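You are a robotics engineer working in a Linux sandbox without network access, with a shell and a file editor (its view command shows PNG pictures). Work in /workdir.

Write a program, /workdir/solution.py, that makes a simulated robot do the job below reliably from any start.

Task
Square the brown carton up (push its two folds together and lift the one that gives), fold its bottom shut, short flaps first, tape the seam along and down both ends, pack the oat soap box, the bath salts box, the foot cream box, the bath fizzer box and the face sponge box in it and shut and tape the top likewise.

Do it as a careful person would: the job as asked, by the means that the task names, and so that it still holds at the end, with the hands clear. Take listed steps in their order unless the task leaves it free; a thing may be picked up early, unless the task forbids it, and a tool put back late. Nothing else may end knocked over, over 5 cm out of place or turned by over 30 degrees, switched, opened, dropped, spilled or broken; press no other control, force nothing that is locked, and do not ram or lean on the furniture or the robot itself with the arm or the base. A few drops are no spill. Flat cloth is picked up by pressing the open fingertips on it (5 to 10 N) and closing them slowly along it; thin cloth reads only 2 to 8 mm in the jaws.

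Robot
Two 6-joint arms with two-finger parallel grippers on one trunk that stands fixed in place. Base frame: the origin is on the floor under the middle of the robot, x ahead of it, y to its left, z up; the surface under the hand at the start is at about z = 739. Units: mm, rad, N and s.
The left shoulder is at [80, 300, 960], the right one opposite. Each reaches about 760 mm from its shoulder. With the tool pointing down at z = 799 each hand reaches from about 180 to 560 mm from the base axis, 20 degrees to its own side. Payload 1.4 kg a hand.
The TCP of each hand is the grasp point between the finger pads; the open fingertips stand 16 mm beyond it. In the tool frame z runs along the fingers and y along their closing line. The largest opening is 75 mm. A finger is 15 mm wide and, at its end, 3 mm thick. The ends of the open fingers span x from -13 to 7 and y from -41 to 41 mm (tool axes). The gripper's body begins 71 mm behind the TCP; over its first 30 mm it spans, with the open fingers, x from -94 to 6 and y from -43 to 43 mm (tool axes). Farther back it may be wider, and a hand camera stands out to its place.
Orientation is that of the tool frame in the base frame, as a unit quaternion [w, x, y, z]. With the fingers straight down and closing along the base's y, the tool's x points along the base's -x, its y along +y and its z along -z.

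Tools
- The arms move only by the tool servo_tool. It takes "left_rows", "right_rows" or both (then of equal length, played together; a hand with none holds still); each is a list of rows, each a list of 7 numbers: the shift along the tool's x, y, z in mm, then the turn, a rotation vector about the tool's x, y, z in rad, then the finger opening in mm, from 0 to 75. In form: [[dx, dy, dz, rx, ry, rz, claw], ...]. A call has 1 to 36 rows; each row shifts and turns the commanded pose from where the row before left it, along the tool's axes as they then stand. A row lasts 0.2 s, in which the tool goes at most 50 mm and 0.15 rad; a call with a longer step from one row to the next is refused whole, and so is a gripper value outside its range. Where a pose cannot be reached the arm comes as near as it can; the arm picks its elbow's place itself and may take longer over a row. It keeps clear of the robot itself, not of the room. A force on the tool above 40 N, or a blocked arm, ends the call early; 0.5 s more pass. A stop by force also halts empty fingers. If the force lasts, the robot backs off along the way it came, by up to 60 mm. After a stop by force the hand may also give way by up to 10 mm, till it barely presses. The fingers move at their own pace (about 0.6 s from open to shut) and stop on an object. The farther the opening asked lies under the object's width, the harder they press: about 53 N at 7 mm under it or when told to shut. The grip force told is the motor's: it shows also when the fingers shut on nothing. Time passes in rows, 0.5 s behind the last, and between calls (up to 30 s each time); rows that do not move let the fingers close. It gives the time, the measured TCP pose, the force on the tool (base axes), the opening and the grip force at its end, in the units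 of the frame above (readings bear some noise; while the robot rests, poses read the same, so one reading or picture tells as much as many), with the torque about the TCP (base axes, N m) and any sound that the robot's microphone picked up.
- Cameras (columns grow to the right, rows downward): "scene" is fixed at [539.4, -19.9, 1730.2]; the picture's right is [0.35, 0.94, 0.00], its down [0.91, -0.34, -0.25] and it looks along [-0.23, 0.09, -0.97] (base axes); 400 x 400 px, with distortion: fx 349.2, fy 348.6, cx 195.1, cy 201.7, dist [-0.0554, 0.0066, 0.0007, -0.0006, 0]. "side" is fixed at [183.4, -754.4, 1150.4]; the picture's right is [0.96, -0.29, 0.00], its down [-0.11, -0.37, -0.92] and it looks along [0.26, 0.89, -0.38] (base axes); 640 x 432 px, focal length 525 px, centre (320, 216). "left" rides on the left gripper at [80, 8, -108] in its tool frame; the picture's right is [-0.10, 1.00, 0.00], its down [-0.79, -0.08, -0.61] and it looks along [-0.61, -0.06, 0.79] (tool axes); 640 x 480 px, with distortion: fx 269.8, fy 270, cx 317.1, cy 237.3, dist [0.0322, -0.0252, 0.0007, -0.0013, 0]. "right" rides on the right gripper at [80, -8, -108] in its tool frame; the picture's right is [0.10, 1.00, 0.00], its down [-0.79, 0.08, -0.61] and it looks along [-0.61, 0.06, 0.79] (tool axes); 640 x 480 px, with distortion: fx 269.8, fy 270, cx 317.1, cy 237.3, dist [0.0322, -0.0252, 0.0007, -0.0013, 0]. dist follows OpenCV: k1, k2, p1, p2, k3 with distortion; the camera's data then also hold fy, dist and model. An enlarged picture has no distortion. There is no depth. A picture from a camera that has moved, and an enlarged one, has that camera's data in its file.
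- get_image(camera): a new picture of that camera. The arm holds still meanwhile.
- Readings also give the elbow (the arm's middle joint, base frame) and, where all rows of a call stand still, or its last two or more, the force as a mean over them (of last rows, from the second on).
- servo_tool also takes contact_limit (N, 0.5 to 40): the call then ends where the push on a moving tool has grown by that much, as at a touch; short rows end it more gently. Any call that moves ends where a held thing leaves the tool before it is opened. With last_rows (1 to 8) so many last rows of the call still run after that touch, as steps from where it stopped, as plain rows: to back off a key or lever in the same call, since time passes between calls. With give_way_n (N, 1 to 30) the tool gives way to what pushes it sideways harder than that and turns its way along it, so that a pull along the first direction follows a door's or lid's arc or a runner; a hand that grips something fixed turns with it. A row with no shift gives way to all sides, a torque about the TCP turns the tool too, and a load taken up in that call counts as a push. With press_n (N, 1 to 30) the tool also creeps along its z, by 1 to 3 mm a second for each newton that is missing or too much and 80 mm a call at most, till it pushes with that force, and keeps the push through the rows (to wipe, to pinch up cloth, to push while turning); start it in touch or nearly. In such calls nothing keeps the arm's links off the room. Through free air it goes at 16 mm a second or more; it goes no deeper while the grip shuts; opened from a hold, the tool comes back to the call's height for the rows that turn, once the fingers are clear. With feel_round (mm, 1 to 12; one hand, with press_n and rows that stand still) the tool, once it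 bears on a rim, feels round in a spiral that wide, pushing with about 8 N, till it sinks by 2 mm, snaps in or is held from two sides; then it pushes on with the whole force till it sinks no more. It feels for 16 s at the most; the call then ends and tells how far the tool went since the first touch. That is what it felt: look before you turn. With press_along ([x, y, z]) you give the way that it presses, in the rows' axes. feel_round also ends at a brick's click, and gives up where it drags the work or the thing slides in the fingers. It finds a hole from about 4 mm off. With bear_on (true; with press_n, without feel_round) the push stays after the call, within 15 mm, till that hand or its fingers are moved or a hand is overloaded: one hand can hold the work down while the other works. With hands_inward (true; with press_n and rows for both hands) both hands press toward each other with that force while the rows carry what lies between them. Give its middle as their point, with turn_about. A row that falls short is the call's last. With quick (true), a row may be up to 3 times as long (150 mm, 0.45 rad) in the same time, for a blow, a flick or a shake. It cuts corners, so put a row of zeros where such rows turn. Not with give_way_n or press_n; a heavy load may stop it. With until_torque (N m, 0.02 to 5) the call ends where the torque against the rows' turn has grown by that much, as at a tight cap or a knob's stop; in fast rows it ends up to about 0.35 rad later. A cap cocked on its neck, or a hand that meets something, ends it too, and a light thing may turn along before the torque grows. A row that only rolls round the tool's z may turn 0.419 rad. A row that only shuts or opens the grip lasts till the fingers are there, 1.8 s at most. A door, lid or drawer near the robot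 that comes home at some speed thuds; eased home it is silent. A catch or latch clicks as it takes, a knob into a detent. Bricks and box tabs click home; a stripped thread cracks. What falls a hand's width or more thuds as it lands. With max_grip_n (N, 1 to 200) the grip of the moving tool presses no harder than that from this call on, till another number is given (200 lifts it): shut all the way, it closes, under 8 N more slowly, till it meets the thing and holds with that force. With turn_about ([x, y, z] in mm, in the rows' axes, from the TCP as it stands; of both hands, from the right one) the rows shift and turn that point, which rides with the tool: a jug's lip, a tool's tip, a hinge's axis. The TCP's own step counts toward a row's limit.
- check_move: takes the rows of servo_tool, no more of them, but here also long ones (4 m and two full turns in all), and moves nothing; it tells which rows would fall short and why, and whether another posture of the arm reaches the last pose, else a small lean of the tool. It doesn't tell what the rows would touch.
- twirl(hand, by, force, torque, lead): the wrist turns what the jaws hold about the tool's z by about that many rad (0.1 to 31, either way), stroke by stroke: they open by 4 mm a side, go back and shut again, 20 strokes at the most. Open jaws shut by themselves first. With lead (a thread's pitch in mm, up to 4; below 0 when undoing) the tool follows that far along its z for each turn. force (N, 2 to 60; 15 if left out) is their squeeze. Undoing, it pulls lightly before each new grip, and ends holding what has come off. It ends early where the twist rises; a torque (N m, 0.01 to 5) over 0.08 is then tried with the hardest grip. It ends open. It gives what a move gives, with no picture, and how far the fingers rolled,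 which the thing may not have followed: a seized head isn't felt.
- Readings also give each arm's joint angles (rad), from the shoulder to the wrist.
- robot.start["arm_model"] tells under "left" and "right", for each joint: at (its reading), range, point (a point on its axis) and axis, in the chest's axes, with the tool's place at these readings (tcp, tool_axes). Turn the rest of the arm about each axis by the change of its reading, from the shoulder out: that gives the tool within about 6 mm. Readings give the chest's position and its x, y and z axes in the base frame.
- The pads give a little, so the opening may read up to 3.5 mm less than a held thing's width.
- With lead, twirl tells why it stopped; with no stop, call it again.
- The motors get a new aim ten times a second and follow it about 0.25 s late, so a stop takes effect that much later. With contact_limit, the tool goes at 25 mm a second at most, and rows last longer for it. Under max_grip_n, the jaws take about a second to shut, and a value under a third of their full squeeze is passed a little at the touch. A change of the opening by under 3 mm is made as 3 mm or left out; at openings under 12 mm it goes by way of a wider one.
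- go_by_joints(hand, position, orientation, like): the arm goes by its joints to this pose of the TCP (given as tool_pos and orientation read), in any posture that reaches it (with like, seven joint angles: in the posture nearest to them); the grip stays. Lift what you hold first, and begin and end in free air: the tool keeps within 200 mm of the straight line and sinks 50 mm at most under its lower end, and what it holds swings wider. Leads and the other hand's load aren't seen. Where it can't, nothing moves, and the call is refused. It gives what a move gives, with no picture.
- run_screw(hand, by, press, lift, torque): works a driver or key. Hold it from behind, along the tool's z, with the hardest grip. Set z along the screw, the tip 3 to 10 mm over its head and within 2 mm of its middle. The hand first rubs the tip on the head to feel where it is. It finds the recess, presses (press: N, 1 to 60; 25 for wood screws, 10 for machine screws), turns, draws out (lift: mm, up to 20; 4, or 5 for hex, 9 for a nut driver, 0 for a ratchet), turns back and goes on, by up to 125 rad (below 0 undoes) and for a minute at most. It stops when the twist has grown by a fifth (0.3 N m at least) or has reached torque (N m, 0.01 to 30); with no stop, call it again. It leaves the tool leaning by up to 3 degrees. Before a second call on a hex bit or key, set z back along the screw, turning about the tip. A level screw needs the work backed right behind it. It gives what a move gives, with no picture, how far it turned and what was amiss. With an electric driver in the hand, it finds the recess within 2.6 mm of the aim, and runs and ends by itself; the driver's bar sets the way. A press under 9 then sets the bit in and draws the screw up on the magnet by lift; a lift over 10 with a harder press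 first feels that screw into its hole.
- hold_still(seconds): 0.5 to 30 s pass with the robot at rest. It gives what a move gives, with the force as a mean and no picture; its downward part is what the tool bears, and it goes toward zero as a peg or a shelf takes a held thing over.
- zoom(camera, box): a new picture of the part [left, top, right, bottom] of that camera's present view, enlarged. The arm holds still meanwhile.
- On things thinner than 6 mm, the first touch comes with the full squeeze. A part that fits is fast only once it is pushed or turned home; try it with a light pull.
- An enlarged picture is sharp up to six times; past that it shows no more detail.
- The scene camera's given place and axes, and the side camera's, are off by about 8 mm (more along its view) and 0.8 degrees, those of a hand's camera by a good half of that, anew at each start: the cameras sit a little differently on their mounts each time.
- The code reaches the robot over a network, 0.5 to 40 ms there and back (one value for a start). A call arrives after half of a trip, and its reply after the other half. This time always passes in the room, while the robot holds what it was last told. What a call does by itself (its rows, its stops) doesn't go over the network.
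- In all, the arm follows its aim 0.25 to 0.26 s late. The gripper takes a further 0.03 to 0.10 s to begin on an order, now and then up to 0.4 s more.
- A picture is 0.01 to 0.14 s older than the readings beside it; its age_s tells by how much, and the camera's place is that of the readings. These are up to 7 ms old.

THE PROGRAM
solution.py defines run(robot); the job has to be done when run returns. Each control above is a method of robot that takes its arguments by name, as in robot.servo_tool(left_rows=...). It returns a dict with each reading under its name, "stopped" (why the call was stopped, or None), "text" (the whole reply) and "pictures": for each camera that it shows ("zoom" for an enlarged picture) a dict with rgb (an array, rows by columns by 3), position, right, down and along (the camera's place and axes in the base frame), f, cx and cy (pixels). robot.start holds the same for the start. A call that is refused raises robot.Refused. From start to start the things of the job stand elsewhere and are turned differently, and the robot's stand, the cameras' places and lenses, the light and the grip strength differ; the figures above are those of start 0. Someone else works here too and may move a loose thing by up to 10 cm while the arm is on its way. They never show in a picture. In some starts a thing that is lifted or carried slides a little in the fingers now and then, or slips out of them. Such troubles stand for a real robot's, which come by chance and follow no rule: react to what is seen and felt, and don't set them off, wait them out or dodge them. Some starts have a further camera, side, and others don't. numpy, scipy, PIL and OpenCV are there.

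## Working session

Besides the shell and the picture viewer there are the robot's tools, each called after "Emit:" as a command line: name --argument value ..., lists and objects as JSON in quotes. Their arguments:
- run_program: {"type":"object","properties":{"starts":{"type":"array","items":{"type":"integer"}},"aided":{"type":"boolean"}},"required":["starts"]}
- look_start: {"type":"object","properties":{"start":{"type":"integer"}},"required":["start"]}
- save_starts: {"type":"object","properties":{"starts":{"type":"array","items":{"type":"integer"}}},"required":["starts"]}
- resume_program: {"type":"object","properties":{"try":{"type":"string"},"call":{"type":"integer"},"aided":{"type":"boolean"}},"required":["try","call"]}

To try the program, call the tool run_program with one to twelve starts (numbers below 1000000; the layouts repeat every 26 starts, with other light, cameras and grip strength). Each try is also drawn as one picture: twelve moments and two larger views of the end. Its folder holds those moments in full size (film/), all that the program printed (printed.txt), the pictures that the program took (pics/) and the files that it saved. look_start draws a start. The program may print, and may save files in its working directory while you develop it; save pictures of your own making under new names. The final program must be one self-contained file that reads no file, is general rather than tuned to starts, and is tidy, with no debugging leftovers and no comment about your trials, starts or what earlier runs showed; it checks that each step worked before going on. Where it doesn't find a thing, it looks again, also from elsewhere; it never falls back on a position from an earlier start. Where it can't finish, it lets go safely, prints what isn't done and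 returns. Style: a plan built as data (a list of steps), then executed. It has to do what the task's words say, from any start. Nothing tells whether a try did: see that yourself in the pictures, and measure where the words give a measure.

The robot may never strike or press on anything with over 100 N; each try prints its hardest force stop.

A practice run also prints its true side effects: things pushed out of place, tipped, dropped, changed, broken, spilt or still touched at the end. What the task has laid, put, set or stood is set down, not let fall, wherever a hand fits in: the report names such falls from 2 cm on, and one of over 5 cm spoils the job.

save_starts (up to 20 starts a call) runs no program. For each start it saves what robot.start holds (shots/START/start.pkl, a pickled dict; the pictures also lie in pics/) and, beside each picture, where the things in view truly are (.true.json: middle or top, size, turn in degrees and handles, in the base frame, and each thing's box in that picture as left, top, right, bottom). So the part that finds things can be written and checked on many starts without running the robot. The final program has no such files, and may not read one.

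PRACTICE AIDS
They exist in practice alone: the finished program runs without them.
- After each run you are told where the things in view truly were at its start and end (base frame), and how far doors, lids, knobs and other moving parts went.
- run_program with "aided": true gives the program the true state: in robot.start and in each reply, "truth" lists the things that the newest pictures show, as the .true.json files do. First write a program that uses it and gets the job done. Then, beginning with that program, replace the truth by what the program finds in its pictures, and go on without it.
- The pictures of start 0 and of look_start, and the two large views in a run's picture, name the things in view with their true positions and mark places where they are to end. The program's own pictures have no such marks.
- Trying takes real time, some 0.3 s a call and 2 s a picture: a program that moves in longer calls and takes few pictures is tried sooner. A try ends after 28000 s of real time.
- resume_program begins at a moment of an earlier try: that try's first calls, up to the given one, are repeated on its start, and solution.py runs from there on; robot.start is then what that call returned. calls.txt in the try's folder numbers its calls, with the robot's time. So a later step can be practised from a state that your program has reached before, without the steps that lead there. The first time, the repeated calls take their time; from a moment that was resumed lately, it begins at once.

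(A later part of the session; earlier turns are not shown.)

Emit:
run_program --starts '[114,115,116,117,118,119,120,122,123,124,125,126]' --aided true

```text
start 114: the program ran to its end; ended at 1317 s after 479 calls; force stops 0; side effects: none; picture: runs/119_start114/film.png
truly, at the start (base frame, mm): brown carton middle [402.0, 141.0, 747.0], turned -28.0 degrees; oat soap box middle [367.0, 489.0, 769.0], turned 147.0 degrees; brown carton inside top [381.0, 102.0, 824.0], turned -28.0 degrees; bath salts box middle [319.0, 413.0, 772.0], turned 152.0 degrees; foot cream box middle [259.0, 502.0, 769.0], turned 61.0 degrees; bath fizzer box middle [215.0, 583.0, 773.0], turned 55.0 degrees; face sponge box middle [169.0, 505.0, 768.0], turned 64.0 degrees; gift tray middle [271.0, 495.0, 752.0], turned 59.0 degrees; brown carton left bottom flap middle [331.0, 83.0, 754.0], turned to 0.0 degrees (shut 90.0, open 0.0); brown carton front bottom flap middle [360.0, 63.0, 747.0], turned to 0.0 degrees (shut 90.0, open 0.0); brown carton left wall middle [371.0, 158.0, 754.0], turned to 2.0 degrees (shut 90.0, open 0.0); brown carton back bottom flap middle [493.0, -7.0, 756.0], turned to 0.0 degrees (shut 90.0, open 0.0); brown carton right bottom flap middle [525.0, -20.0, 750.0], turned to -0.0 degrees (shut 90.0, open 0.0); brown carton back wall middle [534.0, 71.0, 756.0], turned to 178.0 degrees (shut 90.0, open 0.0); brown carton left top flap middle [410.0, 233.0, 754.0], turned to 0.0 degrees (shut 90.0, open 0.0); brown carton front top flap middle [443.0, 220.0, 747.0], turned to 0.0 degrees (shut 90.0, open 0.0)
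truly, at the end (base frame, mm): brown carton middle [470.0, 159.0, 901.0], turned 34.0 degrees; oat soap box middle [367.0, 489.0, 769.0], turned 147.0 degrees; brown carton inside top [445.0, 196.0, 824.0], turned 34.0 degrees; bath salts box middle [318.0, 416.0, 772.0], turned 153.0 degrees; foot cream box middle [259.0, 502.0, 769.0], turned 61.0 degrees; bath fizzer box middle [215.0, 583.0, 773.0], turned 55.0 degrees; face sponge box middle [169.0, 505.0, 768.0], turned 64.0 degrees; brown carton front bottom flap middle [421.0, 231.0, 889.0], turned to 17.6 degrees (shut 90.0, open 0.0); brown carton left bottom flap middle [383.0, 160.0, 825.0], turned to 85.8 degrees (shut 90.0, open 0.0); brown carton front top flap middle [520.0, 86.0, 901.0], turned to -0.1 degrees (shut 90.0, open 0.0); brown carton right bottom flap middle [505.0, 243.0, 823.0], turned to 84.8 degrees (shut 90.0, open 0.0); brown carton left wall middle [379.0, 98.0, 824.0], turned to 88.3 degrees (shut 90.0, open 0.0); brown carton right wall middle [564.0, 223.0, 824.0], turned to 88.3 degrees (shut 90.0, open 0.0); brown carton back bottom flap middle [424.0, 235.0, 748.0], turned to 1.3 degrees (shut 90.0, open 0.0); brown carton left top flap middle [427.0, 28.0, 824.0], turned to 0.0 degrees (shut 90.0, open 0.0); brown carton right top flap middle [612.0, 153.0, 824.0], turned to 0.0 degrees (shut 90.0, open 0.0)
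truly, parts that move: brown carton left bottom flap turns from 90 (shut) to 0 (open) degrees: 0 at the start, 0 to 143.4 on the way, 85.8 at the end; brown carton front bottom flap turns from 90 (shut) to 0 (open) degrees: 0 at the start, -0.3 to 43.4 on the way, 17.6 at the end; brown carton left wall turns from 90 (shut) to 0 (open) degrees: 2 at the start, 2 to 135 on the way, 88.3 at the end; brown carton back bottom flap turns from 90 (shut) to 0 (open) degrees: 0 at the start, -2.6 to 1.3 on the way, 1.3 at the end; brown carton right bottom flap turns from 90 (shut) to 0 (open) degrees: -0 at the start, -0.5 to 143.7 on the way, 84.8 at the end; brown carton back wall turns from 90 (shut) to 0 (open) degrees: 178 at the start, 45 to 178 on the way, 91.7 at the end; brown carton left top flap turns from 90 (shut) to 0 (open) degrees: 0 at the start, 0 to 0 on the way, 0 at the end; brown carton front top flap turns from 90 (shut) to 0 (open) degrees: 0 at the start, -0.3 to 1.3 on the way, -0.1 at the end
[5] the carton is not to be seen
[5] the carton is not to be seen
[5] the carton is not to be seen
[5] the carton is not to be seen
[5] the carton is not to be seen
[5] the carton is not to be seen
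[5] STOPPED
last step 5

start 115: the program ran to its end; ended at 1363 s after 756 calls; force stops 0; side effects: none; picture: runs/119_start115/film.png
truly, at the start (base frame, mm): brown carton middle [415.0, -155.0, 747.0], turned -114.0 degrees; oat soap box middle [727.0, 118.0, 769.0], turned 104.0 degrees; brown carton inside top [374.0, -138.0, 824.0], turned -114.0 degrees; bath salts box middle [640.0, 95.0, 772.0], turned 109.0 degrees; foot cream box middle [657.0, 201.0, 769.0], turned 18.0 degrees; bath fizzer box middle [679.0, 290.0, 773.0], turned 12.0 degrees; face sponge box middle [593.0, 264.0, 768.0], turned 21.0 degrees; brown carton front bottom flap middle [334.0, -120.0, 747.0], turned to 0.0 degrees (shut 90.0, open 0.0); brown carton left bottom flap middle [351.0, -89.0, 754.0], turned to 0.0 degrees (shut 90.0, open 0.0); brown carton left wall middle [429.0, -123.0, 754.0], turned to 2.0 degrees (shut 90.0, open 0.0); brown carton back bottom flap middle [273.0, -257.0, 757.0], turned to 0.0 degrees (shut 90.0, open 0.0); brown carton back wall middle [355.0, -293.0, 757.0], turned to 178.0 degrees (shut 90.0, open 0.0); brown carton front top flap middle [496.0, -191.0, 747.0], turned to 0.0 degrees (shut 90.0, open 0.0); brown carton left top flap middle [507.0, -158.0, 754.0], turned to 0.0 degrees (shut 90.0, open 0.0); brown carton right bottom flap middle [263.0, -291.0, 750.0], turned to -0.0 degrees (shut 90.0, open 0.0); brown carton right wall middle [340.0, -325.0, 750.0], turned to 2.0 degrees (shut 90.0, open 0.0)
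truly, at the end (base frame, mm): brown carton middle [522.0, 67.0, 798.0], turned -94.0 degrees; oat soap box middle [727.0, 118.0, 769.0], turned 104.0 degrees; brown carton inside top [446.0, 72.0, 753.0], turned -94.0 degrees; bath salts box middle [494.0, 76.0, 772.0], turned 87.0 degrees; foot cream box middle [657.0, 201.0, 769.0], turned 18.0 degrees; bath fizzer box middle [679.0, 290.0, 773.0], turned 12.0 degrees; face sponge box middle [593.0, 264.0, 768.0], turned 21.0 degrees; gift tray middle [661.0, 187.0, 752.0], turned 16.0 degrees; brown carton front top flap middle [522.0, 67.0, 887.0], turned to 0.6 degrees (shut 90.0, open 0.0); brown carton left top flap middle [453.0, 183.0, 883.0], turned to 0.7 degrees (shut 90.0, open 0.0); brown carton left wall middle [454.0, 184.0, 798.0], turned to 89.9 degrees (shut 90.0, open 0.0); brown carton front bottom flap middle [484.0, 69.0, 748.0], turned to 90.1 degrees (shut 90.0, open 0.0); brown carton left bottom flap middle [451.0, 145.0, 751.0], turned to 89.8 degrees (shut 90.0, open 0.0); brown carton right bottom flap middle [441.0, -2.0, 751.0], turned to 89.8 degrees (shut 90.0, open 0.0); brown carton back bottom flap middle [407.0, 75.0, 748.0], turned to 90.1 degrees (shut 90.0, open 0.0); brown carton right top flap middle [438.0, -40.0, 883.0], turned to 0.0 degrees (shut 90.0, open 0.0)
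truly, parts that move: brown carton front bottom flap turns from 90 (shut) to 0 (open) degrees: 0 at the start, 0 to 90.3 on the way, 90.1 at the end; brown carton left bottom flap turns from 90 (shut) to 0 (open) degrees: 0 at the start, 0 to 144.5 on the way, 89.8 at the end; brown carton left wall turns from 90 (shut) to 0 (open) degrees: 2 at the start, 2 to 135 on the way, 89.9 at the end; brown carton back bottom flap turns from 90 (shut) to 0 (open) degrees: 0 at the start, -2.2 to 90.3 on the way, 90.1 at the end; brown carton back wall turns from 90 (shut) to 0 (open) degrees: 178 at the start, 45 to 178 on the way, 90.1 at the end; brown carton front top flap turns from 90 (shut) to 0 (open) degrees: 0 at the start, -1.7 to 1.5 on the way, 0.6 at the end; brown carton left top flap turns from 90 (shut) to 0 (open) degrees: 0 at the start, 0 to 0.7 on the way, 0.7 at the end; brown carton right bottom flap turns from 90 (shut) to 0 (open) degrees: -0 at the start, -0.4 to 143.6 on the way, 89.8 at the end
[11] the oat soap box has been moved out of the hand's reach
[11] the oat soap box has been moved out of the hand's reach
[11] the oat soap box has been moved out of the hand's reach
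[11] the oat soap box has been moved out of the hand's reach
[11] the oat soap box has been moved out of the hand's reach
[11] the oat soap box has been moved out of the hand's reach
[11] STOPPED
last step 11

start 116: the program ran to its end; ended at 1840 s after 982 calls; force stops 0; side effects: none; picture: runs/119_start116/film.png
truly, at the start (base frame, mm): brown carton middle [422.0, -18.0, 737.0], turned -105.0 degrees; oat soap box middle [442.0, 204.0, 758.0], turned 86.0 degrees; brown carton inside top [379.0, -7.0, 813.0], turned -105.0 degrees; bath salts box middle [352.0, 209.0, 761.0], turned 91.0 degrees; foot cream box middle [401.0, 304.0, 758.0], turned 0.0 degrees; bath fizzer box middle [449.0, 383.0, 762.0], turned -6.0 degrees; face sponge box middle [359.0, 384.0, 757.0], turned 3.0 degrees; brown carton front bottom flap middle [336.0, 5.0, 737.0], turned to 0.0 degrees (shut 90.0, open 0.0); brown carton left bottom flap middle [349.0, 38.0, 743.0], turned to 0.0 degrees (shut 90.0, open 0.0); brown carton back bottom flap middle [298.0, -140.0, 746.0], turned to 0.0 degrees (shut 90.0, open 0.0); brown carton left wall middle [431.0, 16.0, 743.0], turned to 2.0 degrees (shut 90.0, open 0.0); brown carton right bottom flap middle [292.0, -175.0, 739.0], turned to -0.0 degrees (shut 90.0, open 0.0); gift tray middle [400.0, 290.0, 741.0], turned -2.0 degrees; brown carton back wall middle [383.0, -163.0, 746.0], turned to 178.0 degrees (shut 90.0, open 0.0); brown carton right wall middle [374.0, -197.0, 739.0], turned to 2.0 degrees (shut 90.0, open 0.0); brown carton left top flap middle [513.0, -6.0, 743.0], turned to 0.0 degrees (shut 90.0, open 0.0)
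truly, at the end (base frame, mm): brown carton middle [535.0, -66.0, 787.0], turned -52.0 degrees; oat soap box middle [436.0, -143.0, 758.0], turned 128.0 degrees; brown carton inside top [475.0, -113.0, 743.0], turned -52.0 degrees; bath salts box middle [514.0, -82.0, 761.0], turned 128.0 degrees; foot cream box middle [472.0, -114.0, 758.0], turned -52.0 degrees; bath fizzer box middle [452.0, -131.0, 794.0], turned 38.0 degrees; face sponge box middle [505.0, -92.0, 795.0], turned -51.0 degrees; brown carton back top flap middle [445.0, -138.0, 838.0], turned to 90.3 degrees (shut 90.0, open 0.0); brown carton back wall middle [415.0, -161.0, 787.0], turned to 90.3 degrees (shut 90.0, open 0.0); gift tray middle [400.0, 291.0, 741.0], turned -2.0 degrees; brown carton left top flap middle [430.0, -56.0, 834.0], turned to 90.2 degrees (shut 90.0, open 0.0); brown carton right top flap middle [521.0, -172.0, 834.0], turned to 90.2 degrees (shut 90.0, open 0.0); red tape gun middle [465.0, -398.0, 771.0], turned -8.0 degrees; brown carton front top flap middle [505.0, -90.0, 838.0], turned to 90.3 degrees (shut 90.0, open 0.0); brown carton back bottom flap middle [445.0, -138.0, 737.0], turned to 90.0 degrees (shut 90.0, open 0.0); tape tray middle [473.0, -399.0, 741.0], turned -101.0 degrees
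truly, parts that move: brown carton front bottom flap turns from 90 (shut) to 0 (open) degrees: 0 at the start, -0.5 to 90.3 on the way, 90 at the end; brown carton left bottom flap turns from 90 (shut) to 0 (open) degrees: 0 at the start, 0 to 143.2 on the way, 89.7 at the end; brown carton back bottom flap turns from 90 (shut) to 0 (open) degrees: 0 at the start, -1.8 to 90.3 on the way, 90 at the end; brown carton left wall turns from 90 (shut) to 0 (open) degrees: 2 at the start, 2 to 135 on the way, 89.7 at the end; brown carton right bottom flap turns from 90 (shut) to 0 (open) degrees: -0 at the start, -0.9 to 145.6 on the way, 89.7 at the end; brown carton back wall turns from 90 (shut) to 0 (open) degrees: 178 at the start, 45 to 178 on the way, 90.3 at the end; brown carton right wall turns from 90 (shut) to 0 (open) degrees: 2 at the start, 2 to 135 on the way, 89.7 at the end; brown carton left top flap turns from 90 (shut) to 0 (open) degrees: 0 at the start, -2.4 to 145.7 on the way, 90.2 at the end
[17] a flap has not been creased
last step 19

start 117: the program ran to its end; ended at 1536 s after 851 calls; force stops 0; side effects: none; picture: runs/119_start117/film.png
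truly, at the start (base frame, mm): brown carton middle [474.0, 43.0, 737.0], turned -93.0 degrees; oat soap box middle [369.0, 291.0, 759.0], turned 28.0 degrees; brown carton inside top [430.0, 45.0, 814.0], turned -93.0 degrees; bath salts box middle [325.0, 370.0, 762.0], turned 33.0 degrees; foot cream box middle [432.0, 380.0, 759.0], turned -58.0 degrees; bath fizzer box middle [524.0, 380.0, 763.0], turned -64.0 degrees; face sponge box middle [477.0, 457.0, 758.0], turned -55.0 degrees; gift tray middle [419.0, 373.0, 742.0], turned -60.0 degrees; brown carton front bottom flap middle [385.0, 47.0, 737.0], turned to 0.0 degrees (shut 90.0, open 0.0); brown carton back bottom flap middle [378.0, -102.0, 747.0], turned to 0.0 degrees (shut 90.0, open 0.0); brown carton left bottom flap middle [391.0, 82.0, 744.0], turned to 0.0 degrees (shut 90.0, open 0.0); brown carton right bottom flap middle [380.0, -138.0, 740.0], turned to -0.0 degrees (shut 90.0, open 0.0); brown carton back wall middle [467.0, -107.0, 747.0], turned to 178.0 degrees (shut 90.0, open 0.0); brown carton left wall middle [476.0, 78.0, 744.0], turned to 2.0 degrees (shut 90.0, open 0.0); brown carton right wall middle [465.0, -142.0, 740.0], turned to 2.0 degrees (shut 90.0, open 0.0); brown carton front top flap middle [563.0, 39.0, 737.0], turned to 0.0 degrees (shut 90.0, open 0.0)
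truly, at the end (base frame, mm): brown carton middle [569.0, -13.0, 788.0], turned -41.0 degrees; oat soap box middle [488.0, -109.0, 759.0], turned -41.0 degrees; brown carton inside top [519.0, -71.0, 743.0], turned -41.0 degrees; bath salts box middle [550.0, -32.0, 762.0], turned -41.0 degrees; foot cream box middle [521.0, -74.0, 759.0], turned -40.0 degrees; bath fizzer box middle [497.0, -104.0, 795.0], turned -41.0 degrees; face sponge box middle [545.0, -45.0, 796.0], turned -39.0 degrees; gift tray middle [419.0, 373.0, 742.0], turned -60.0 degrees; brown carton back top flap middle [495.0, -101.0, 839.0], turned to 90.3 degrees (shut 90.0, open 0.0); brown carton back wall middle [470.0, -130.0, 788.0], turned to 90.6 degrees (shut 90.0, open 0.0); brown carton left top flap middle [464.0, -23.0, 835.0], turned to 90.1 degrees (shut 90.0, open 0.0); brown carton left wall middle [435.0, 1.0, 788.0], turned to 89.4 degrees (shut 90.0, open 0.0); brown carton right top flap middle [575.0, -120.0, 835.0], turned to 90.1 degrees (shut 90.0, open 0.0); brown carton back bottom flap middle [495.0, -101.0, 737.0], turned to 90.0 degrees (shut 90.0, open 0.0); brown carton front top flap middle [544.0, -42.0, 839.0], turned to 90.3 degrees (shut 90.0, open 0.0)
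truly, parts that move: brown carton front bottom flap turns from 90 (shut) to 0 (open) degrees: 0 at the start, 0 to 90.3 on the way, 90 at the end; brown carton back bottom flap turns from 90 (shut) to 0 (open) degrees: 0 at the start, -2 to 90.3 on the way, 90 at the end; brown carton left bottom flap turns from 90 (shut) to 0 (open) degrees: 0 at the start, -2.6 to 143 on the way, 89.7 at the end; brown carton right bottom flap turns from 90 (shut) to 0 (open) degrees: -0 at the start, -0 to 145.9 on the way, 89.7 at the end; brown carton back wall turns from 90 (shut) to 0 (open) degrees: 178 at the start, 45 to 178 on the way, 90.6 at the end; brown carton left wall turns from 90 (shut) to 0 (open) degrees: 2 at the start, 2 to 135 on the way, 89.4 at the end; brown carton right wall turns from 90 (shut) to 0 (open) degrees: 2 at the start, 2 to 135 on the way, 89.4 at the end; brown carton front top flap turns from 90 (shut) to 0 (open) degrees: 0 at the start, -2 to 90.3 on the way, 90.3 at the end
last step 19

start 118: the program ran to its end; ended at 1825 s after 921 calls; force stops 0; side effects: none; picture: runs/119_start118/film.png
truly, at the start (base frame, mm): brown carton middle [392.0, -91.0, 737.0], turned -93.0 degrees; oat soap box middle [350.0, 125.0, 758.0], turned 14.0 degrees; brown carton inside top [347.0, -88.0, 814.0], turned -93.0 degrees; bath salts box middle [326.0, 212.0, 761.0], turned 19.0 degrees; foot cream box middle [432.0, 196.0, 758.0], turned -72.0 degrees; bath fizzer box middle [522.0, 174.0, 762.0], turned -78.0 degrees; face sponge box middle [494.0, 260.0, 757.0], turned -69.0 degrees; gift tray middle [419.0, 192.0, 742.0], turned -74.0 degrees; brown carton left bottom flap middle [309.0, -51.0, 744.0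], turned to 0.0 degrees (shut 90.0, open 0.0); brown carton front bottom flap middle [303.0, -86.0, 737.0], turned to 0.0 degrees (shut 90.0, open 0.0); brown carton back bottom flap middle [295.0, -236.0, 746.0], turned to 0.0 degrees (shut 90.0, open 0.0); brown carton left wall middle [394.0, -56.0, 744.0], turned to 2.0 degrees (shut 90.0, open 0.0); brown carton right bottom flap middle [296.0, -271.0, 740.0], turned to -0.0 degrees (shut 90.0, open 0.0); brown carton back wall middle [383.0, -241.0, 746.0], turned to 178.0 degrees (shut 90.0, open 0.0); brown carton right wall middle [381.0, -276.0, 740.0], turned to 2.0 degrees (shut 90.0, open 0.0); brown carton left top flap middle [479.0, -61.0, 744.0], turned to 0.0 degrees (shut 90.0, open 0.0)
truly, at the end (base frame, mm): brown carton middle [532.0, -59.0, 788.0], turned -52.0 degrees; oat soap box middle [434.0, -139.0, 759.0], turned 128.0 degrees; brown carton inside top [471.0, -107.0, 743.0], turned -52.0 degrees; bath salts box middle [512.0, -78.0, 762.0], turned -52.0 degrees; foot cream box middle [472.0, -108.0, 759.0], turned 128.0 degrees; bath fizzer box middle [449.0, -124.0, 795.0], turned 127.0 degrees; face sponge box middle [504.0, -86.0, 796.0], turned 129.0 degrees; brown carton back top flap middle [442.0, -132.0, 838.0], turned to 90.3 degrees (shut 90.0, open 0.0); brown carton back wall middle [412.0, -156.0, 788.0], turned to 90.8 degrees (shut 90.0, open 0.0); red tape gun middle [370.0, -472.0, 771.0], turned 0.0 degrees; brown carton left top flap middle [426.0, -49.0, 835.0], turned to 90.0 degrees (shut 90.0, open 0.0); brown carton right top flap middle [517.0, -166.0, 835.0], turned to 90.0 degrees (shut 90.0, open 0.0); gift tray middle [419.0, 192.0, 742.0], turned -74.0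 degrees; tape tray middle [379.0, -476.0, 742.0], turned -93.0 degrees; brown carton front top flap middle [501.0, -83.0, 838.0], turned to 90.3 degrees (shut 90.0, open 0.0); brown carton back bottom flap middle [442.0, -132.0, 737.0], turned to 90.0 degrees (shut 90.0, open 0.0)
truly, parts that move: brown carton left bottom flap turns from 90 (shut) to 0 (open) degrees: 0 at the start, 0 to 143.2 on the way, 89.7 at the end; brown carton front bottom flap turns from 90 (shut) to 0 (open) degrees: 0 at the start, 0 to 90.3 on the way, 90 at the end; brown carton back bottom flap turns from 90 (shut) to 0 (open) degrees: 0 at the start, -2.1 to 90.3 on the way, 90 at the end; brown carton left wall turns from 90 (shut) to 0 (open) degrees: 2 at the start, 2 to 135 on the way, 89.2 at the end; brown carton right bottom flap turns from 90 (shut) to 0 (open) degrees: -0 at the start, -0 to 146.1 on the way, 89.7 at the end; brown carton back wall turns from 90 (shut) to 0 (open) degrees: 178 at the start, 45 to 178 on the way, 90.8 at the end; brown carton right wall turns from 90 (shut) to 0 (open) degrees: 2 at the start, 2 to 135 on the way, 89.2 at the end; brown carton left top flap turns from 90 (shut) to 0 (open) degrees: 0 at the start, 0 to 143.2 on the way, 90 at the end
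last step 19

start 119: the program ran to its end; ended at 525 s after 170 calls; force stops 0; side effects: none; picture: runs/119_start119/film.png
truly, at the start (base frame, mm): oat soap box middle [592.0, 95.0, 766.0], turned -111.0 degrees; brown carton inside top [393.0, -207.0, 821.0], turned -127.0 degrees; bath salts box middle [676.0, 63.0, 769.0], turned -106.0 degrees; foot cream box middle [602.0, -13.0, 766.0], turned 163.0 degrees; bath fizzer box middle [532.0, -74.0, 770.0], turned 157.0 degrees; face sponge box middle [618.0, -102.0, 765.0], turned 166.0 degrees; brown carton front bottom flap middle [358.0, -180.0, 745.0], turned to 0.0 degrees (shut 90.0, open 0.0); brown carton back bottom flap middle [267.0, -299.0, 754.0], turned to 0.0 degrees (shut 90.0, open 0.0); brown carton left bottom flap middle [383.0, -154.0, 751.0], turned to 0.0 degrees (shut 90.0, open 0.0); brown carton back wall middle [338.0, -353.0, 754.0], turned to 178.0 degrees (shut 90.0, open 0.0); brown carton right bottom flap middle [249.0, -329.0, 747.0], turned to -0.0 degrees (shut 90.0, open 0.0); brown carton left wall middle [450.0, -206.0, 751.0], turned to 2.0 degrees (shut 90.0, open 0.0); brown carton right wall middle [317.0, -381.0, 747.0], turned to 2.0 degrees (shut 90.0, open 0.0); brown carton front top flap middle [500.0, -288.0, 745.0], turned to 0.0 degrees (shut 90.0, open 0.0); brown carton back top flap middle [409.0, -407.0, 754.0], turned to 0.0 degrees (shut 90.0, open 0.0); brown carton left top flap middle [518.0, -257.0, 751.0], turned to 0.0 degrees (shut 90.0, open 0.0)
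truly, at the end (base frame, mm): brown carton middle [459.0, -257.0, 745.0], turned -130.0 degrees; oat soap box middle [592.0, 95.0, 766.0], turned -111.0 degrees; brown carton inside top [425.0, -229.0, 821.0], turned -130.0 degrees; bath salts box middle [676.0, 63.0, 769.0], turned -106.0 degrees; foot cream box middle [602.0, -13.0, 766.0], turned 163.0 degrees; bath fizzer box middle [532.0, -74.0, 770.0], turned 157.0 degrees; face sponge box middle [618.0, -102.0, 765.0], turned 166.0 degrees; brown carton left bottom flap middle [417.0, -176.0, 751.0], turned to 0.0 degrees (shut 90.0, open 0.0); brown carton front bottom flap middle [391.0, -200.0, 745.0], turned to 0.0 degrees (shut 90.0, open 0.0); red tape gun middle [170.0, -557.0, 779.0], turned -35.0 degrees; brown carton right wall middle [341.0, -399.0, 747.0], turned to 2.0 degrees (shut 90.0, open 0.0); brown carton right bottom flap middle [276.0, -345.0, 747.0], turned to -0.0 degrees (shut 90.0, open 0.0); brown carton left wall middle [482.0, -230.0, 751.0], turned to 2.0 degrees (shut 90.0, open 0.0); tape tray middle [171.0, -556.0, 749.0], turned -127.0 degrees; gift tray middle [606.0, 0.0, 749.0], turned 161.0 degrees; brown carton back wall middle [363.0, -372.0, 754.0], turned to 178.0 degrees (shut 90.0, open 0.0)
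truly, parts that move: brown carton front bottom flap turns from 90 (shut) to 0 (open) degrees: 0 at the start, 0 to 0 on the way, 0 at the end; brown carton back bottom flap turns from 90 (shut) to 0 (open) degrees: 0 at the start, 0 to 0 on the way, 0 at the end; brown carton left bottom flap turns from 90 (shut) to 0 (open) degrees: 0 at the start, 0 to 0 on the way, 0 at the end; brown carton back wall turns from 90 (shut) to 0 (open) degrees: 178 at the start, 178 to 178 on the way, 178 at the end; brown carton right bottom flap turns from 90 (shut) to 0 (open) degrees: -0 at the start, -0 to -0 on the way, -0 at the end; brown carton left wall turns from 90 (shut) to 0 (open) degrees: 2 at the start, 2 to 2 on the way, 2 at the end; brown carton right wall turns from 90 (shut) to 0 (open) degrees: 2 at the start, 2 to 2 on the way, 2 at the end; brown carton front top flap turns from 90 (shut) to 0 (open) degrees: 0 at the start, 0 to 0 on the way, 0 at the end
[1] the arms have no room for moving the carton
[1] the arms have no room for moving the carton
[1] the arms have no room for moving the carton
[1] the arms have no room for moving the carton
[1] the arms have no room for moving the carton
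[1] the arms have no room for moving the carton
[1] STOPPED
last step 1

start 120: the program ran to its end; ended at 1648 s after 892 calls; force stops 0; side effects: none; picture: runs/119_start120/film.png
truly, at the start (base frame, mm): brown carton middle [461.0, 10.0, 737.0], turned -101.0 degrees; oat soap box middle [508.0, 223.0, 758.0], turned 65.0 degrees; brown carton inside top [417.0, 18.0, 814.0], turned -101.0 degrees; bath salts box middle [426.0, 260.0, 761.0], turned 70.0 degrees; foot cream box middle [505.0, 332.0, 758.0], turned -21.0 degrees; bath fizzer box middle [579.0, 387.0, 762.0], turned -27.0 degrees; face sponge box middle [495.0, 421.0, 757.0], turned -18.0 degrees; brown carton back bottom flap middle [344.0, -120.0, 746.0], turned to 0.0 degrees (shut 90.0, open 0.0); brown carton front bottom flap middle [373.0, 27.0, 737.0], turned to 0.0 degrees (shut 90.0, open 0.0); brown carton right bottom flap middle [341.0, -155.0, 740.0], turned to -0.0 degrees (shut 90.0, open 0.0); brown carton left bottom flap middle [384.0, 61.0, 744.0], turned to 0.0 degrees (shut 90.0, open 0.0); gift tray middle [500.0, 319.0, 742.0], turned -23.0 degrees; brown carton back wall middle [432.0, -137.0, 746.0], turned to 178.0 degrees (shut 90.0, open 0.0); brown carton right wall middle [425.0, -172.0, 740.0], turned to 2.0 degrees (shut 90.0, open 0.0); brown carton left wall middle [467.0, 44.0, 744.0], turned to 2.0 degrees (shut 90.0, open 0.0); brown carton back top flap middle [519.0, -154.0, 746.0], turned to 0.0 degrees (shut 90.0, open 0.0)
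truly, at the end (base frame, mm): brown carton middle [537.0, -46.0, 788.0], turned -49.0 degrees; oat soap box middle [442.0, -129.0, 758.0], turned 131.0 degrees; brown carton inside top [479.0, -97.0, 743.0], turned -49.0 degrees; bath salts box middle [517.0, -65.0, 761.0], turned 131.0 degrees; foot cream box middle [474.0, -98.0, 758.0], turned -49.0 degrees; bath fizzer box middle [456.0, -116.0, 794.0], turned 129.0 degrees; face sponge box middle [503.0, -74.0, 795.0], turned -49.0 degrees; brown carton back top flap middle [453.0, -125.0, 838.0], turned to 90.3 degrees (shut 90.0, open 0.0); brown carton back wall middle [424.0, -150.0, 788.0], turned to 91.7 degrees (shut 90.0, open 0.0); red tape gun middle [411.0, -374.0, 771.0], turned -5.0 degrees; tape tray middle [423.0, -376.0, 742.0], turned -97.0 degrees; brown carton left top flap middle [433.0, -42.0, 834.0], turned to 90.0 degrees (shut 90.0, open 0.0); brown carton right top flap middle [528.0, -155.0, 834.0], turned to 90.0 degrees (shut 90.0, open 0.0); gift tray middle [500.0, 320.0, 742.0], turned -23.0 degrees; brown carton front top flap middle [508.0, -72.0, 838.0], turned to 90.3 degrees (shut 90.0, open 0.0); brown carton back bottom flap middle [453.0, -125.0, 737.0], turned to 90.0 degrees (shut 90.0, open 0.0)
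truly, parts that move: brown carton back bottom flap turns from 90 (shut) to 0 (open) degrees: 0 at the start, -3.1 to 90.3 on the way, 90 at the end; brown carton front bottom flap turns from 90 (shut) to 0 (open) degrees: 0 at the start, -0.4 to 90.3 on the way, 90 at the end; brown carton right bottom flap turns from 90 (shut) to 0 (open) degrees: -0 at the start, -0.1 to 146.2 on the way, 89.7 at the end; brown carton left bottom flap turns from 90 (shut) to 0 (open) degrees: 0 at the start, 0 to 143.5 on the way, 89.7 at the end; brown carton back wall turns from 90 (shut) to 0 (open) degrees: 178 at the start, 45 to 178 on the way, 91.7 at the end; brown carton right wall turns from 90 (shut) to 0 (open) degrees: 2 at the start, 2 to 135 on the way, 88.3 at the end; brown carton left wall turns from 90 (shut) to 0 (open) degrees: 2 at the start, 2 to 135 on the way, 88.3 at the end; brown carton back top flap turns from 90 (shut) to 0 (open) degrees: 0 at the start, -1.9 to 90.3 on the way, 90.3 at the end
last step 19

start 122: the program ran to its end; ended at 1640 s after 887 calls; force stops 0; side effects: none; picture: runs/119_start122/film.png
truly, at the start (base frame, mm): brown carton middle [442.0, -48.0, 735.0], turned -83.0 degrees; oat soap box middle [494.0, 370.0, 756.0], turned -150.0 degrees; brown carton inside top [398.0, -54.0, 811.0], turned -83.0 degrees; bath salts box middle [540.0, 293.0, 759.0], turned -145.0 degrees; foot cream box middle [434.0, 280.0, 756.0], turned 124.0 degrees; bath fizzer box middle [342.0, 276.0, 760.0], turned 118.0 degrees; face sponge box middle [391.0, 201.0, 755.0], turned 127.0 degrees; brown carton left bottom flap middle [353.0, -24.0, 741.0], turned to 0.0 degrees (shut 90.0, open 0.0); brown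 carton front bottom flap middle [354.0, -60.0, 735.0], turned to 0.0 degrees (shut 90.0, open 0.0); gift tray middle [446.0, 287.0, 739.0], turned 122.0 degrees; brown carton back bottom flap middle [373.0, -208.0, 744.0], turned to 0.0 degrees (shut 90.0, open 0.0); brown carton left wall middle [437.0, -13.0, 741.0], turned to 2.0 degrees (shut 90.0, open 0.0); brown carton right bottom flap middle [381.0, -243.0, 737.0], turned to -0.0 degrees (shut 90.0, open 0.0); brown carton back wall middle [461.0, -197.0, 744.0], turned to 178.0 degrees (shut 90.0, open 0.0); brown carton left top flap middle [522.0, -2.0, 741.0], turned to 0.0 degrees (shut 90.0, open 0.0); brown carton right wall middle [466.0, -232.0, 737.0], turned to 2.0 degrees (shut 90.0, open 0.0)
truly, at the end (base frame, mm): brown carton middle [386.0, -151.0, 785.0], turned 123.0 degrees; oat soap box middle [407.0, -131.0, 754.0], turned 123.0 degrees; brown carton inside top [451.0, -109.0, 741.0], turned 123.0 degrees; bath salts box middle [491.0, -80.0, 759.0], turned -57.0 degrees; foot cream box middle [451.0, -107.0, 756.0], turned 123.0 degrees; bath fizzer box middle [425.0, -123.0, 792.0], turned 125.0 degrees; face sponge box middle [481.0, -85.0, 793.0], turned 123.0 degrees; brown carton front top flap middle [418.0, -130.0, 836.0], turned to 90.3 degrees (shut 90.0, open 0.0); brown carton left top flap middle [490.0, -170.0, 832.0], turned to 90.2 degrees (shut 90.0, open 0.0); brown carton right top flap middle [410.0, -46.0, 832.0], turned to 90.3 degrees (shut 90.0, open 0.0); gift tray middle [446.0, 287.0, 739.0], turned 122.0 degrees; brown carton back top flap middle [482.0, -86.0, 836.0], turned to 90.3 degrees (shut 90.0, open 0.0); brown carton left wall middle [511.0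, -201.0, 785.0], turned to 89.0 degrees (shut 90.0, open 0.0); brown carton front bottom flap middle [418.0, -130.0, 735.0], turned to 90.0 degrees (shut 90.0, open 0.0); brown carton right wall middle [389.0, -14.0, 785.0], turned to 89.0 degrees (shut 90.0, open 0.0); brown carton left bottom flap middle [490.0, -170.0, 738.0], turned to 89.7 degrees (shut 90.0, open 0.0)
truly, parts that move: brown carton left bottom flap turns from 90 (shut) to 0 (open) degrees: 0 at the start, -0.3 to 143.3 on the way, 89.7 at the end; brown carton front bottom flap turns from 90 (shut) to 0 (open) degrees: 0 at the start, -0.2 to 90.3 on the way, 90 at the end; brown carton back bottom flap turns from 90 (shut) to 0 (open) degrees: 0 at the start, -2.7 to 90.3 on the way, 90 at the end; brown carton left wall turns from 90 (shut) to 0 (open) degrees: 2 at the start, 2 to 135 on the way, 89 at the end; brown carton right bottom flap turns from 90 (shut) to 0 (open) degrees: -0 at the start, -0.4 to 146 on the way, 89.7 at the end; brown carton back wall turns from 90 (shut) to 0 (open) degrees: 178 at the start, 45 to 178 on the way, 91 at the end; brown carton left top flap turns from 90 (shut) to 0 (open) degrees: 0 at the start, -0.4 to 145.6 on the way, 90.2 at the end; brown carton right wall turns from 90 (shut) to 0 (open) degrees: 2 at the start, 2 to 135 on the way, 89 at the end
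last step 19

start 123: the program ran to its end; ended at 1616 s after 350 calls; force stops 0; side effects: none; picture: runs/119_start123/film.png
truly, at the start (base frame, mm): brown carton middle [413.0, -143.0, 732.0], turned -92.0 degrees; oat soap box middle [457.0, 263.0, 753.0], turned -98.0 degrees; brown carton inside top [369.0, -142.0, 809.0], turned -92.0 degrees; bath salts box middle [546.0, 251.0, 756.0], turned -93.0 degrees; foot cream box middle [491.0, 160.0, 753.0], turned 176.0 degrees; bath fizzer box middle [436.0, 85.0, 757.0], turned 170.0 degrees; face sponge box middle [526.0, 77.0, 752.0], turned 179.0 degrees; brown carton left bottom flap middle [329.0, -105.0, 739.0], turned to 0.0 degrees (shut 90.0, open 0.0); brown carton front bottom flap middle [324.0, -140.0, 732.0], turned to 0.0 degrees (shut 90.0, open 0.0); brown carton left wall middle [414.0, -108.0, 739.0], turned to 2.0 degrees (shut 90.0, open 0.0); gift tray middle [493.0, 173.0, 737.0], turned 174.0 degrees; brown carton back bottom flap middle [319.0, -290.0, 741.0], turned to 0.0 degrees (shut 90.0, open 0.0); brown carton left top flap middle [499.0, -111.0, 739.0], turned to 0.0 degrees (shut 90.0, open 0.0); brown carton front top flap middle [502.0, -146.0, 732.0], turned to 0.0 degrees (shut 90.0, open 0.0); brown carton back wall middle [408.0, -293.0, 741.0], turned to 178.0 degrees (shut 90.0, open 0.0); brown carton right bottom flap middle [322.0, -325.0, 735.0], turned to -0.0 degrees (shut 90.0, open 0.0)
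truly, at the end (base frame, mm): brown carton middle [539.0, 63.0, 744.0], turned -103.0 degrees; oat soap box middle [472.0, 321.0, 753.0], turned -97.0 degrees; brown carton inside top [494.0, 65.0, 820.0], turned -103.0 degrees; bath salts box middle [562.0, 306.0, 756.0], turned -95.0 degrees; foot cream box middle [520.0, 248.0, 753.0], turned 165.0 degrees; bath fizzer box middle [472.0, 217.0, 757.0], turned 165.0 degrees; face sponge box middle [562.0, 195.0, 752.0], turned 167.0 degrees; brown carton back bottom flap middle [423.0, -45.0, 821.0], turned to 0.0 degrees (shut 90.0, open 0.0); brown carton right bottom flap middle [417.0, -90.0, 769.0], turned to -0.0 degrees (shut 90.0, open 0.0); brown carton back wall middle [510.0, -65.0, 821.0], turned to 144.7 degrees (shut 90.0, open 0.0); brown carton right wall middle [499.0, -109.0, 769.0], turned to 35.3 degrees (shut 90.0, open 0.0); brown carton left bottom flap middle [466.0, 125.0, 795.0], turned to 1.2 degrees (shut 90.0, open 0.0); brown carton front bottom flap middle [452.0, 83.0, 745.0], turned to 0.6 degrees (shut 90.0, open 0.0); brown carton back top flap middle [596.0, -85.0, 821.0], turned to 0.0 degrees (shut 90.0, open 0.0); brown carton right top flap middle [582.0, -128.0, 769.0], turned to -0.0 degrees (shut 90.0, open 0.0); red tape gun middle [391.0, -560.0, 766.0], turned -10.0 degrees
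truly, parts that move: brown carton left bottom flap turns from 90 (shut) to 0 (open) degrees: 0 at the start, 0 to 5.4 on the way, 1.2 at the end; brown carton front bottom flap turns from 90 (shut) to 0 (open) degrees: 0 at the start, 0 to 1 on the way, 0.6 at the end; brown carton left wall turns from 90 (shut) to 0 (open) degrees: 2 at the start, 2 to 96.1 on the way, 35.3 at the end; brown carton back bottom flap turns from 90 (shut) to 0 (open) degrees: 0 at the start, 0 to 0 on the way, 0 at the end; brown carton left top flap turns from 90 (shut) to 0 (open) degrees: 0 at the start, 0 to 0 on the way, 0 at the end; brown carton front top flap turns from 90 (shut) to 0 (open) degrees: 0 at the start, 0 to 0.4 on the way, 0.4 at the end; brown carton back wall turns from 90 (shut) to 0 (open) degrees: 178 at the start, 83.9 to 178 on the way, 144.7 at the end; brown carton right bottom flap turns from 90 (shut) to 0 (open) degrees: -0 at the start, -0 to -0 on the way, -0 at the end
[2] the carton is not to be seen
[2] the carton is not to be seen
[2] the carton is not to be seen
[2] the carton is not to be seen
[2] the carton is not to be seen
[2] the carton is not to be seen
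[2] STOPPED
last step 2

start 124: the program ran to its end; ended at 1796 s after 923 calls; force stops 0; side effects: none; picture: runs/119_start124/film.png
truly, at the start (base frame, mm): oat soap box middle [422.0, 99.0, 761.0], turned 14.0 degrees; brown carton inside top [381.0, -105.0, 816.0], turned -111.0 degrees; bath salts box middle [399.0, 186.0, 764.0], turned 19.0 degrees; foot cream box middle [505.0, 170.0, 761.0], turned -72.0 degrees; bath fizzer box middle [595.0, 148.0, 765.0], turned -78.0 degrees; face sponge box middle [567.0, 234.0, 760.0], turned -69.0 degrees; brown carton front bottom flap middle [340.0, -89.0, 740.0], turned to 0.0 degrees (shut 90.0, open 0.0); brown carton left bottom flap middle [356.0, -57.0, 746.0], turned to 0.0 degrees (shut 90.0, open 0.0); brown carton back bottom flap middle [286.0, -228.0, 749.0], turned to 0.0 degrees (shut 90.0, open 0.0); brown carton left wall middle [435.0, -88.0, 746.0], turned to 2.0 degrees (shut 90.0, open 0.0); brown carton back wall middle [369.0, -260.0, 749.0], turned to 178.0 degrees (shut 90.0, open 0.0); brown carton right bottom flap middle [277.0, -263.0, 742.0], turned to -0.0 degrees (shut 90.0, open 0.0); brown carton right wall middle [356.0, -293.0, 742.0], turned to 2.0 degrees (shut 90.0, open 0.0); brown carton left top flap middle [515.0, -119.0, 746.0], turned to 0.0 degrees (shut 90.0, open 0.0); brown carton front top flap middle [506.0, -153.0, 740.0], turned to 0.0 degrees (shut 90.0, open 0.0); gift tray middle [491.0, 166.0, 744.0], turned -74.0 degrees
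truly, at the end (base frame, mm): brown carton middle [546.0, -45.0, 790.0], turned -42.0 degrees; oat soap box middle [465.0, -142.0, 759.0], turned 138.0 degrees; brown carton inside top [495.0, -102.0, 746.0], turned -42.0 degrees; bath salts box middle [531.0, -68.0, 764.0], turned 138.0 degrees; foot cream box middle [498.0, -106.0, 761.0], turned 138.0 degrees; bath fizzer box middle [486.0, -123.0, 797.0], turned 138.0 degrees; face sponge box middle [526.0, -81.0, 798.0], turned 138.0 degrees; brown carton back top flap middle [469.0, -131.0, 841.0], turned to 90.3 degrees (shut 90.0, open 0.0); brown carton back wall middle [443.0, -159.0, 790.0], turned to 90.1 degrees (shut 90.0, open 0.0); brown carton left top flap middle [440.0, -53.0, 837.0], turned to 90.0 degrees (shut 90.0, open 0.0); red tape gun middle [352.0, -509.0, 774.0], turned -11.0 degrees; brown carton right top flap middle [549.0, -151.0, 837.0], turned to 90.1 degrees (shut 90.0, open 0.0); tape tray middle [365.0, -515.0, 744.0], turned -104.0 degrees; brown carton left wall middle [412.0, -27.0, 790.0], turned to 89.9 degrees (shut 90.0, open 0.0); brown carton front top flap middle [520.0, -73.0, 841.0], turned to 90.3 degrees (shut 90.0, open 0.0); brown carton back bottom flap middle [469.0, -131.0, 740.0], turned to 90.0 degrees (shut 90.0, open 0.0)
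truly, parts that move: brown carton front bottom flap turns from 90 (shut) to 0 (open) degrees: 0 at the start, 0 to 90.3 on the way, 90 at the end; brown carton left bottom flap turns from 90 (shut) to 0 (open) degrees: 0 at the start, 0 to 145 on the way, 89.7 at the end; brown carton back bottom flap turns from 90 (shut) to 0 (open) degrees: 0 at the start, -2.5 to 90.3 on the way, 90 at the end; brown carton left wall turns from 90 (shut) to 0 (open) degrees: 2 at the start, 2 to 135 on the way, 89.9 at the end; brown carton back wall turns from 90 (shut) to 0 (open) degrees: 178 at the start, 45 to 178 on the way, 90.1 at the end; brown carton right bottom flap turns from 90 (shut) to 0 (open) degrees: -0 at the start, -0.3 to 143.5 on the way, 89.7 at the end; brown carton right wall turns from 90 (shut) to 0 (open) degrees: 2 at the start, 2 to 135 on the way, 89.9 at the end; brown carton left top flap turns from 90 (shut) to 0 (open) degrees: 0 at the start, 0 to 143.4 on the way, 90 at the end
last step 19

start 125: the program ran to its end; ended at 1889 s after 959 calls; force stops 0; side effects: none; picture: runs/119_start125/film.png
truly, at the start (base frame, mm): brown carton middle [403.0, -55.0, 750.0], turned -81.0 degrees; oat soap box middle [566.0, 184.0, 771.0], turned 112.0 degrees; brown carton inside top [359.0, -62.0, 827.0], turned -81.0 degrees; bath salts box middle [483.0, 150.0, 774.0], turned 117.0 degrees; foot cream box middle [485.0, 257.0, 771.0], turned 26.0 degrees; bath fizzer box middle [496.0, 349.0, 775.0], turned 20.0 degrees; face sponge box middle [414.0, 311.0, 770.0], turned 29.0 degrees; gift tray middle [491.0, 244.0, 755.0], turned 24.0 degrees; brown carton left bottom flap middle [314.0, -33.0, 757.0],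 turned to 0.0 degrees (shut 90.0, open 0.0); brown carton front bottom flap middle [315.0, -68.0, 750.0], turned to 0.0 degrees (shut 90.0, open 0.0); brown carton left wall middle [398.0, -20.0, 757.0], turned to 2.0 degrees (shut 90.0, open 0.0); brown carton back bottom flap middle [338.0, -216.0, 759.0], turned to 0.0 degrees (shut 90.0, open 0.0); brown carton right bottom flap middle [347.0, -250.0, 753.0], turned to -0.0 degrees (shut 90.0, open 0.0); brown carton back wall middle [425.0, -203.0, 759.0], turned to 178.0 degrees (shut 90.0, open 0.0); brown carton left top flap middle [482.0, -8.0, 757.0], turned to 0.0 degrees (shut 90.0, open 0.0); brown carton right wall middle [431.0, -238.0, 753.0], turned to 2.0 degrees (shut 90.0, open 0.0)
truly, at the end (base frame, mm): brown carton middle [532.0, -46.0, 801.0], turned -51.0 degrees; oat soap box middle [433.0, -124.0, 772.0], turned 128.0 degrees; brown carton inside top [472.0, -94.0, 756.0], turned -51.0 degrees; bath salts box middle [509.0, -62.0, 775.0], turned 129.0 degrees; foot cream box middle [472.0, -92.0, 772.0], turned -51.0 degrees; bath fizzer box middle [443.0, -118.0, 808.0], turned -142.0 degrees; face sponge box middle [499.0, -71.0, 809.0], turned -52.0 degrees; brown carton back top flap middle [443.0, -120.0, 851.0], turned to 90.3 degrees (shut 90.0, open 0.0); brown carton back wall middle [413.0, -144.0, 801.0], turned to 91.1 degrees (shut 90.0, open 0.0); brown carton right top flap middle [518.0, -153.0, 848.0], turned to 90.0 degrees (shut 90.0, open 0.0); brown carton left top flap middle [427.0, -37.0, 848.0], turned to 90.0 degrees (shut 90.0, open 0.0); red tape gun middle [405.0, -481.0, 784.0], turned -1.0 degrees; gift tray middle [491.0, 244.0, 755.0], turned 24.0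 degrees; brown carton front top flap middle [502.0, -70.0, 851.0], turned to 90.3 degrees (shut 90.0, open 0.0); brown carton back bottom flap middle [443.0, -120.0, 750.0], turned to 90.0 degrees (shut 90.0, open 0.0); tape tray middle [414.0, -485.0, 755.0], turned -94.0 degrees
truly, parts that move: brown carton left bottom flap turns from 90 (shut) to 0 (open) degrees: 0 at the start, 0 to 145.5 on the way, 89.7 at the end; brown carton front bottom flap turns from 90 (shut) to 0 (open) degrees: 0 at the start, 0 to 90.3 on the way, 90 at the end; brown carton left wall turns from 90 (shut) to 0 (open) degrees: 2 at the start, 2 to 135 on the way, 88.9 at the end; brown carton back bottom flap turns from 90 (shut) to 0 (open) degrees: 0 at the start, -1.7 to 90.3 on the way, 90 at the end; brown carton right bottom flap turns from 90 (shut) to 0 (open) degrees: -0 at the start, -0.9 to 145.9 on the way, 89.7 at the end; brown carton back wall turns from 90 (shut) to 0 (open) degrees: 178 at the start, 45 to 178 on the way, 91.1 at the end; brown carton left top flap turns from 90 (shut) to 0 (open) degrees: 0 at the start, 0 to 143.4 on the way, 90 at the end; brown carton right wall turns from 90 (shut) to 0 (open) degrees: 2 at the start, 2 to 135 on the way, 88.9 at the end
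last step 19

start 126: the program ran to its end; ended at 1581 s after 916 calls; force stops 0; side effects: none; picture: runs/119_start126/film.png
truly, at the start (base frame, mm): oat soap box middle [433.0, 283.0, 765.0], turned -72.0 degrees; brown carton inside top [516.0, -96.0, 820.0], turned -101.0 degrees; bath salts box middle [518.0, 312.0, 768.0], turned -67.0 degrees; foot cream box middle [510.0, 206.0, 765.0], turned -158.0 degrees; bath fizzer box middle [494.0, 115.0, 769.0], turned -164.0 degrees; face sponge box middle [578.0, 148.0, 764.0], turned -155.0 degrees; brown carton front bottom flap middle [472.0, -88.0, 743.0], turned to 0.0 degrees (shut 90.0, open 0.0); brown carton left bottom flap middle [483.0, -54.0, 750.0], turned to 0.0 degrees (shut 90.0, open 0.0); brown carton back bottom flap middle [443.0, -235.0, 753.0], turned to 0.0 degrees (shut 90.0, open 0.0); gift tray middle [505.0, 219.0, 748.0], turned -160.0 degrees; brown carton right bottom flap middle [440.0, -270.0, 746.0], turned to -0.0 degrees (shut 90.0, open 0.0); brown carton left wall middle [566.0, -71.0, 750.0], turned to 2.0 degrees (shut 90.0, open 0.0); brown carton back wall middle [531.0, -252.0, 753.0], turned to 178.0 degrees (shut 90.0, open 0.0); brown carton right wall middle [524.0, -287.0, 746.0], turned to 2.0 degrees (shut 90.0, open 0.0)
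truly, at the end (base frame, mm): brown carton middle [492.0, -84.0, 794.0], turned -111.0 degrees; oat soap box middle [372.0, -45.0, 765.0], turned 69.0 degrees; brown carton inside top [420.0, -57.0, 749.0], turned -111.0 degrees; bath salts box middle [465.0, -79.0, 768.0], turned 69.0 degrees; foot cream box middle [419.0, -61.0, 765.0], turned -110.0 degrees; bath fizzer box middle [396.0, -56.0, 801.0], turned 155.0 degrees; face sponge box middle [455.0, -75.0, 802.0], turned -110.0 degrees; brown carton left top flap middle [459.0, 47.0, 879.0], turned to 0.1 degrees (shut 90.0, open 0.0); brown carton back top flap middle [347.0, -31.0, 883.0], turned to -1.5 degrees (shut 90.0, open 0.0); brown carton left wall middle [459.0, 47.0, 794.0], turned to 89.2 degrees (shut 90.0, open 0.0); brown carton back wall middle [348.0, -31.0, 794.0], turned to 90.8 degrees (shut 90.0, open 0.0); brown carton right top flap middle [381.0, -162.0, 879.0], turned to 0.0 degrees (shut 90.0, open 0.0); gift tray middle [505.0, 219.0, 748.0], turned -160.0 degrees; brown carton left bottom flap middle [446.0, 11.0, 747.0], turned to 89.8 degrees (shut 90.0, open 0.0); brown carton front top flap middle [492.0, -84.0, 883.0], turned to 0.4 degrees (shut 90.0, open 0.0); brown carton back bottom flap middle [384.0, -45.0, 744.0], turned to 90.1 degrees (shut 90.0, open 0.0)
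truly, parts that move: brown carton front bottom flap turns from 90 (shut) to 0 (open) degrees: 0 at the start, -0.2 to 90.3 on the way, 90.1 at the end; brown carton left bottom flap turns from 90 (shut) to 0 (open) degrees: 0 at the start, 0 to 145.4 on the way, 89.8 at the end; brown carton back bottom flap turns from 90 (shut) to 0 (open) degrees: 0 at the start, -2.6 to 90.3 on the way, 90.1 at the end; brown carton right bottom flap turns from 90 (shut) to 0 (open) degrees: -0 at the start, -0 to 143.8 on the way, 89.8 at the end; brown carton left wall turns from 90 (shut) to 0 (open) degrees: 2 at the start, 2 to 132.7 on the way, 89.2 at the end; brown carton back wall turns from 90 (shut) to 0 (open) degrees: 178 at the start, 45 to 178 on the way, 90.8 at the end; brown carton right wall turns from 90 (shut) to 0 (open) degrees: 2 at the start, 2 to 135 on the way, 89.2 at the end; brown carton left top flap turns from 90 (shut) to 0 (open) degrees: 0 at the start, 0 to 0.1 on the way, 0.1 at the end
[15] the bath fizzer box does not show in the carton
[15] the arms have no room for packing the bath fizzer box
[15] the bath fizzer box is not to be seen
[15] the arms have no room for packing the bath fizzer box
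[15] the bath fizzer box is not to be seen
[15] the bath fizzer box is not to be seen
[15] STOPPED
last step 15
```

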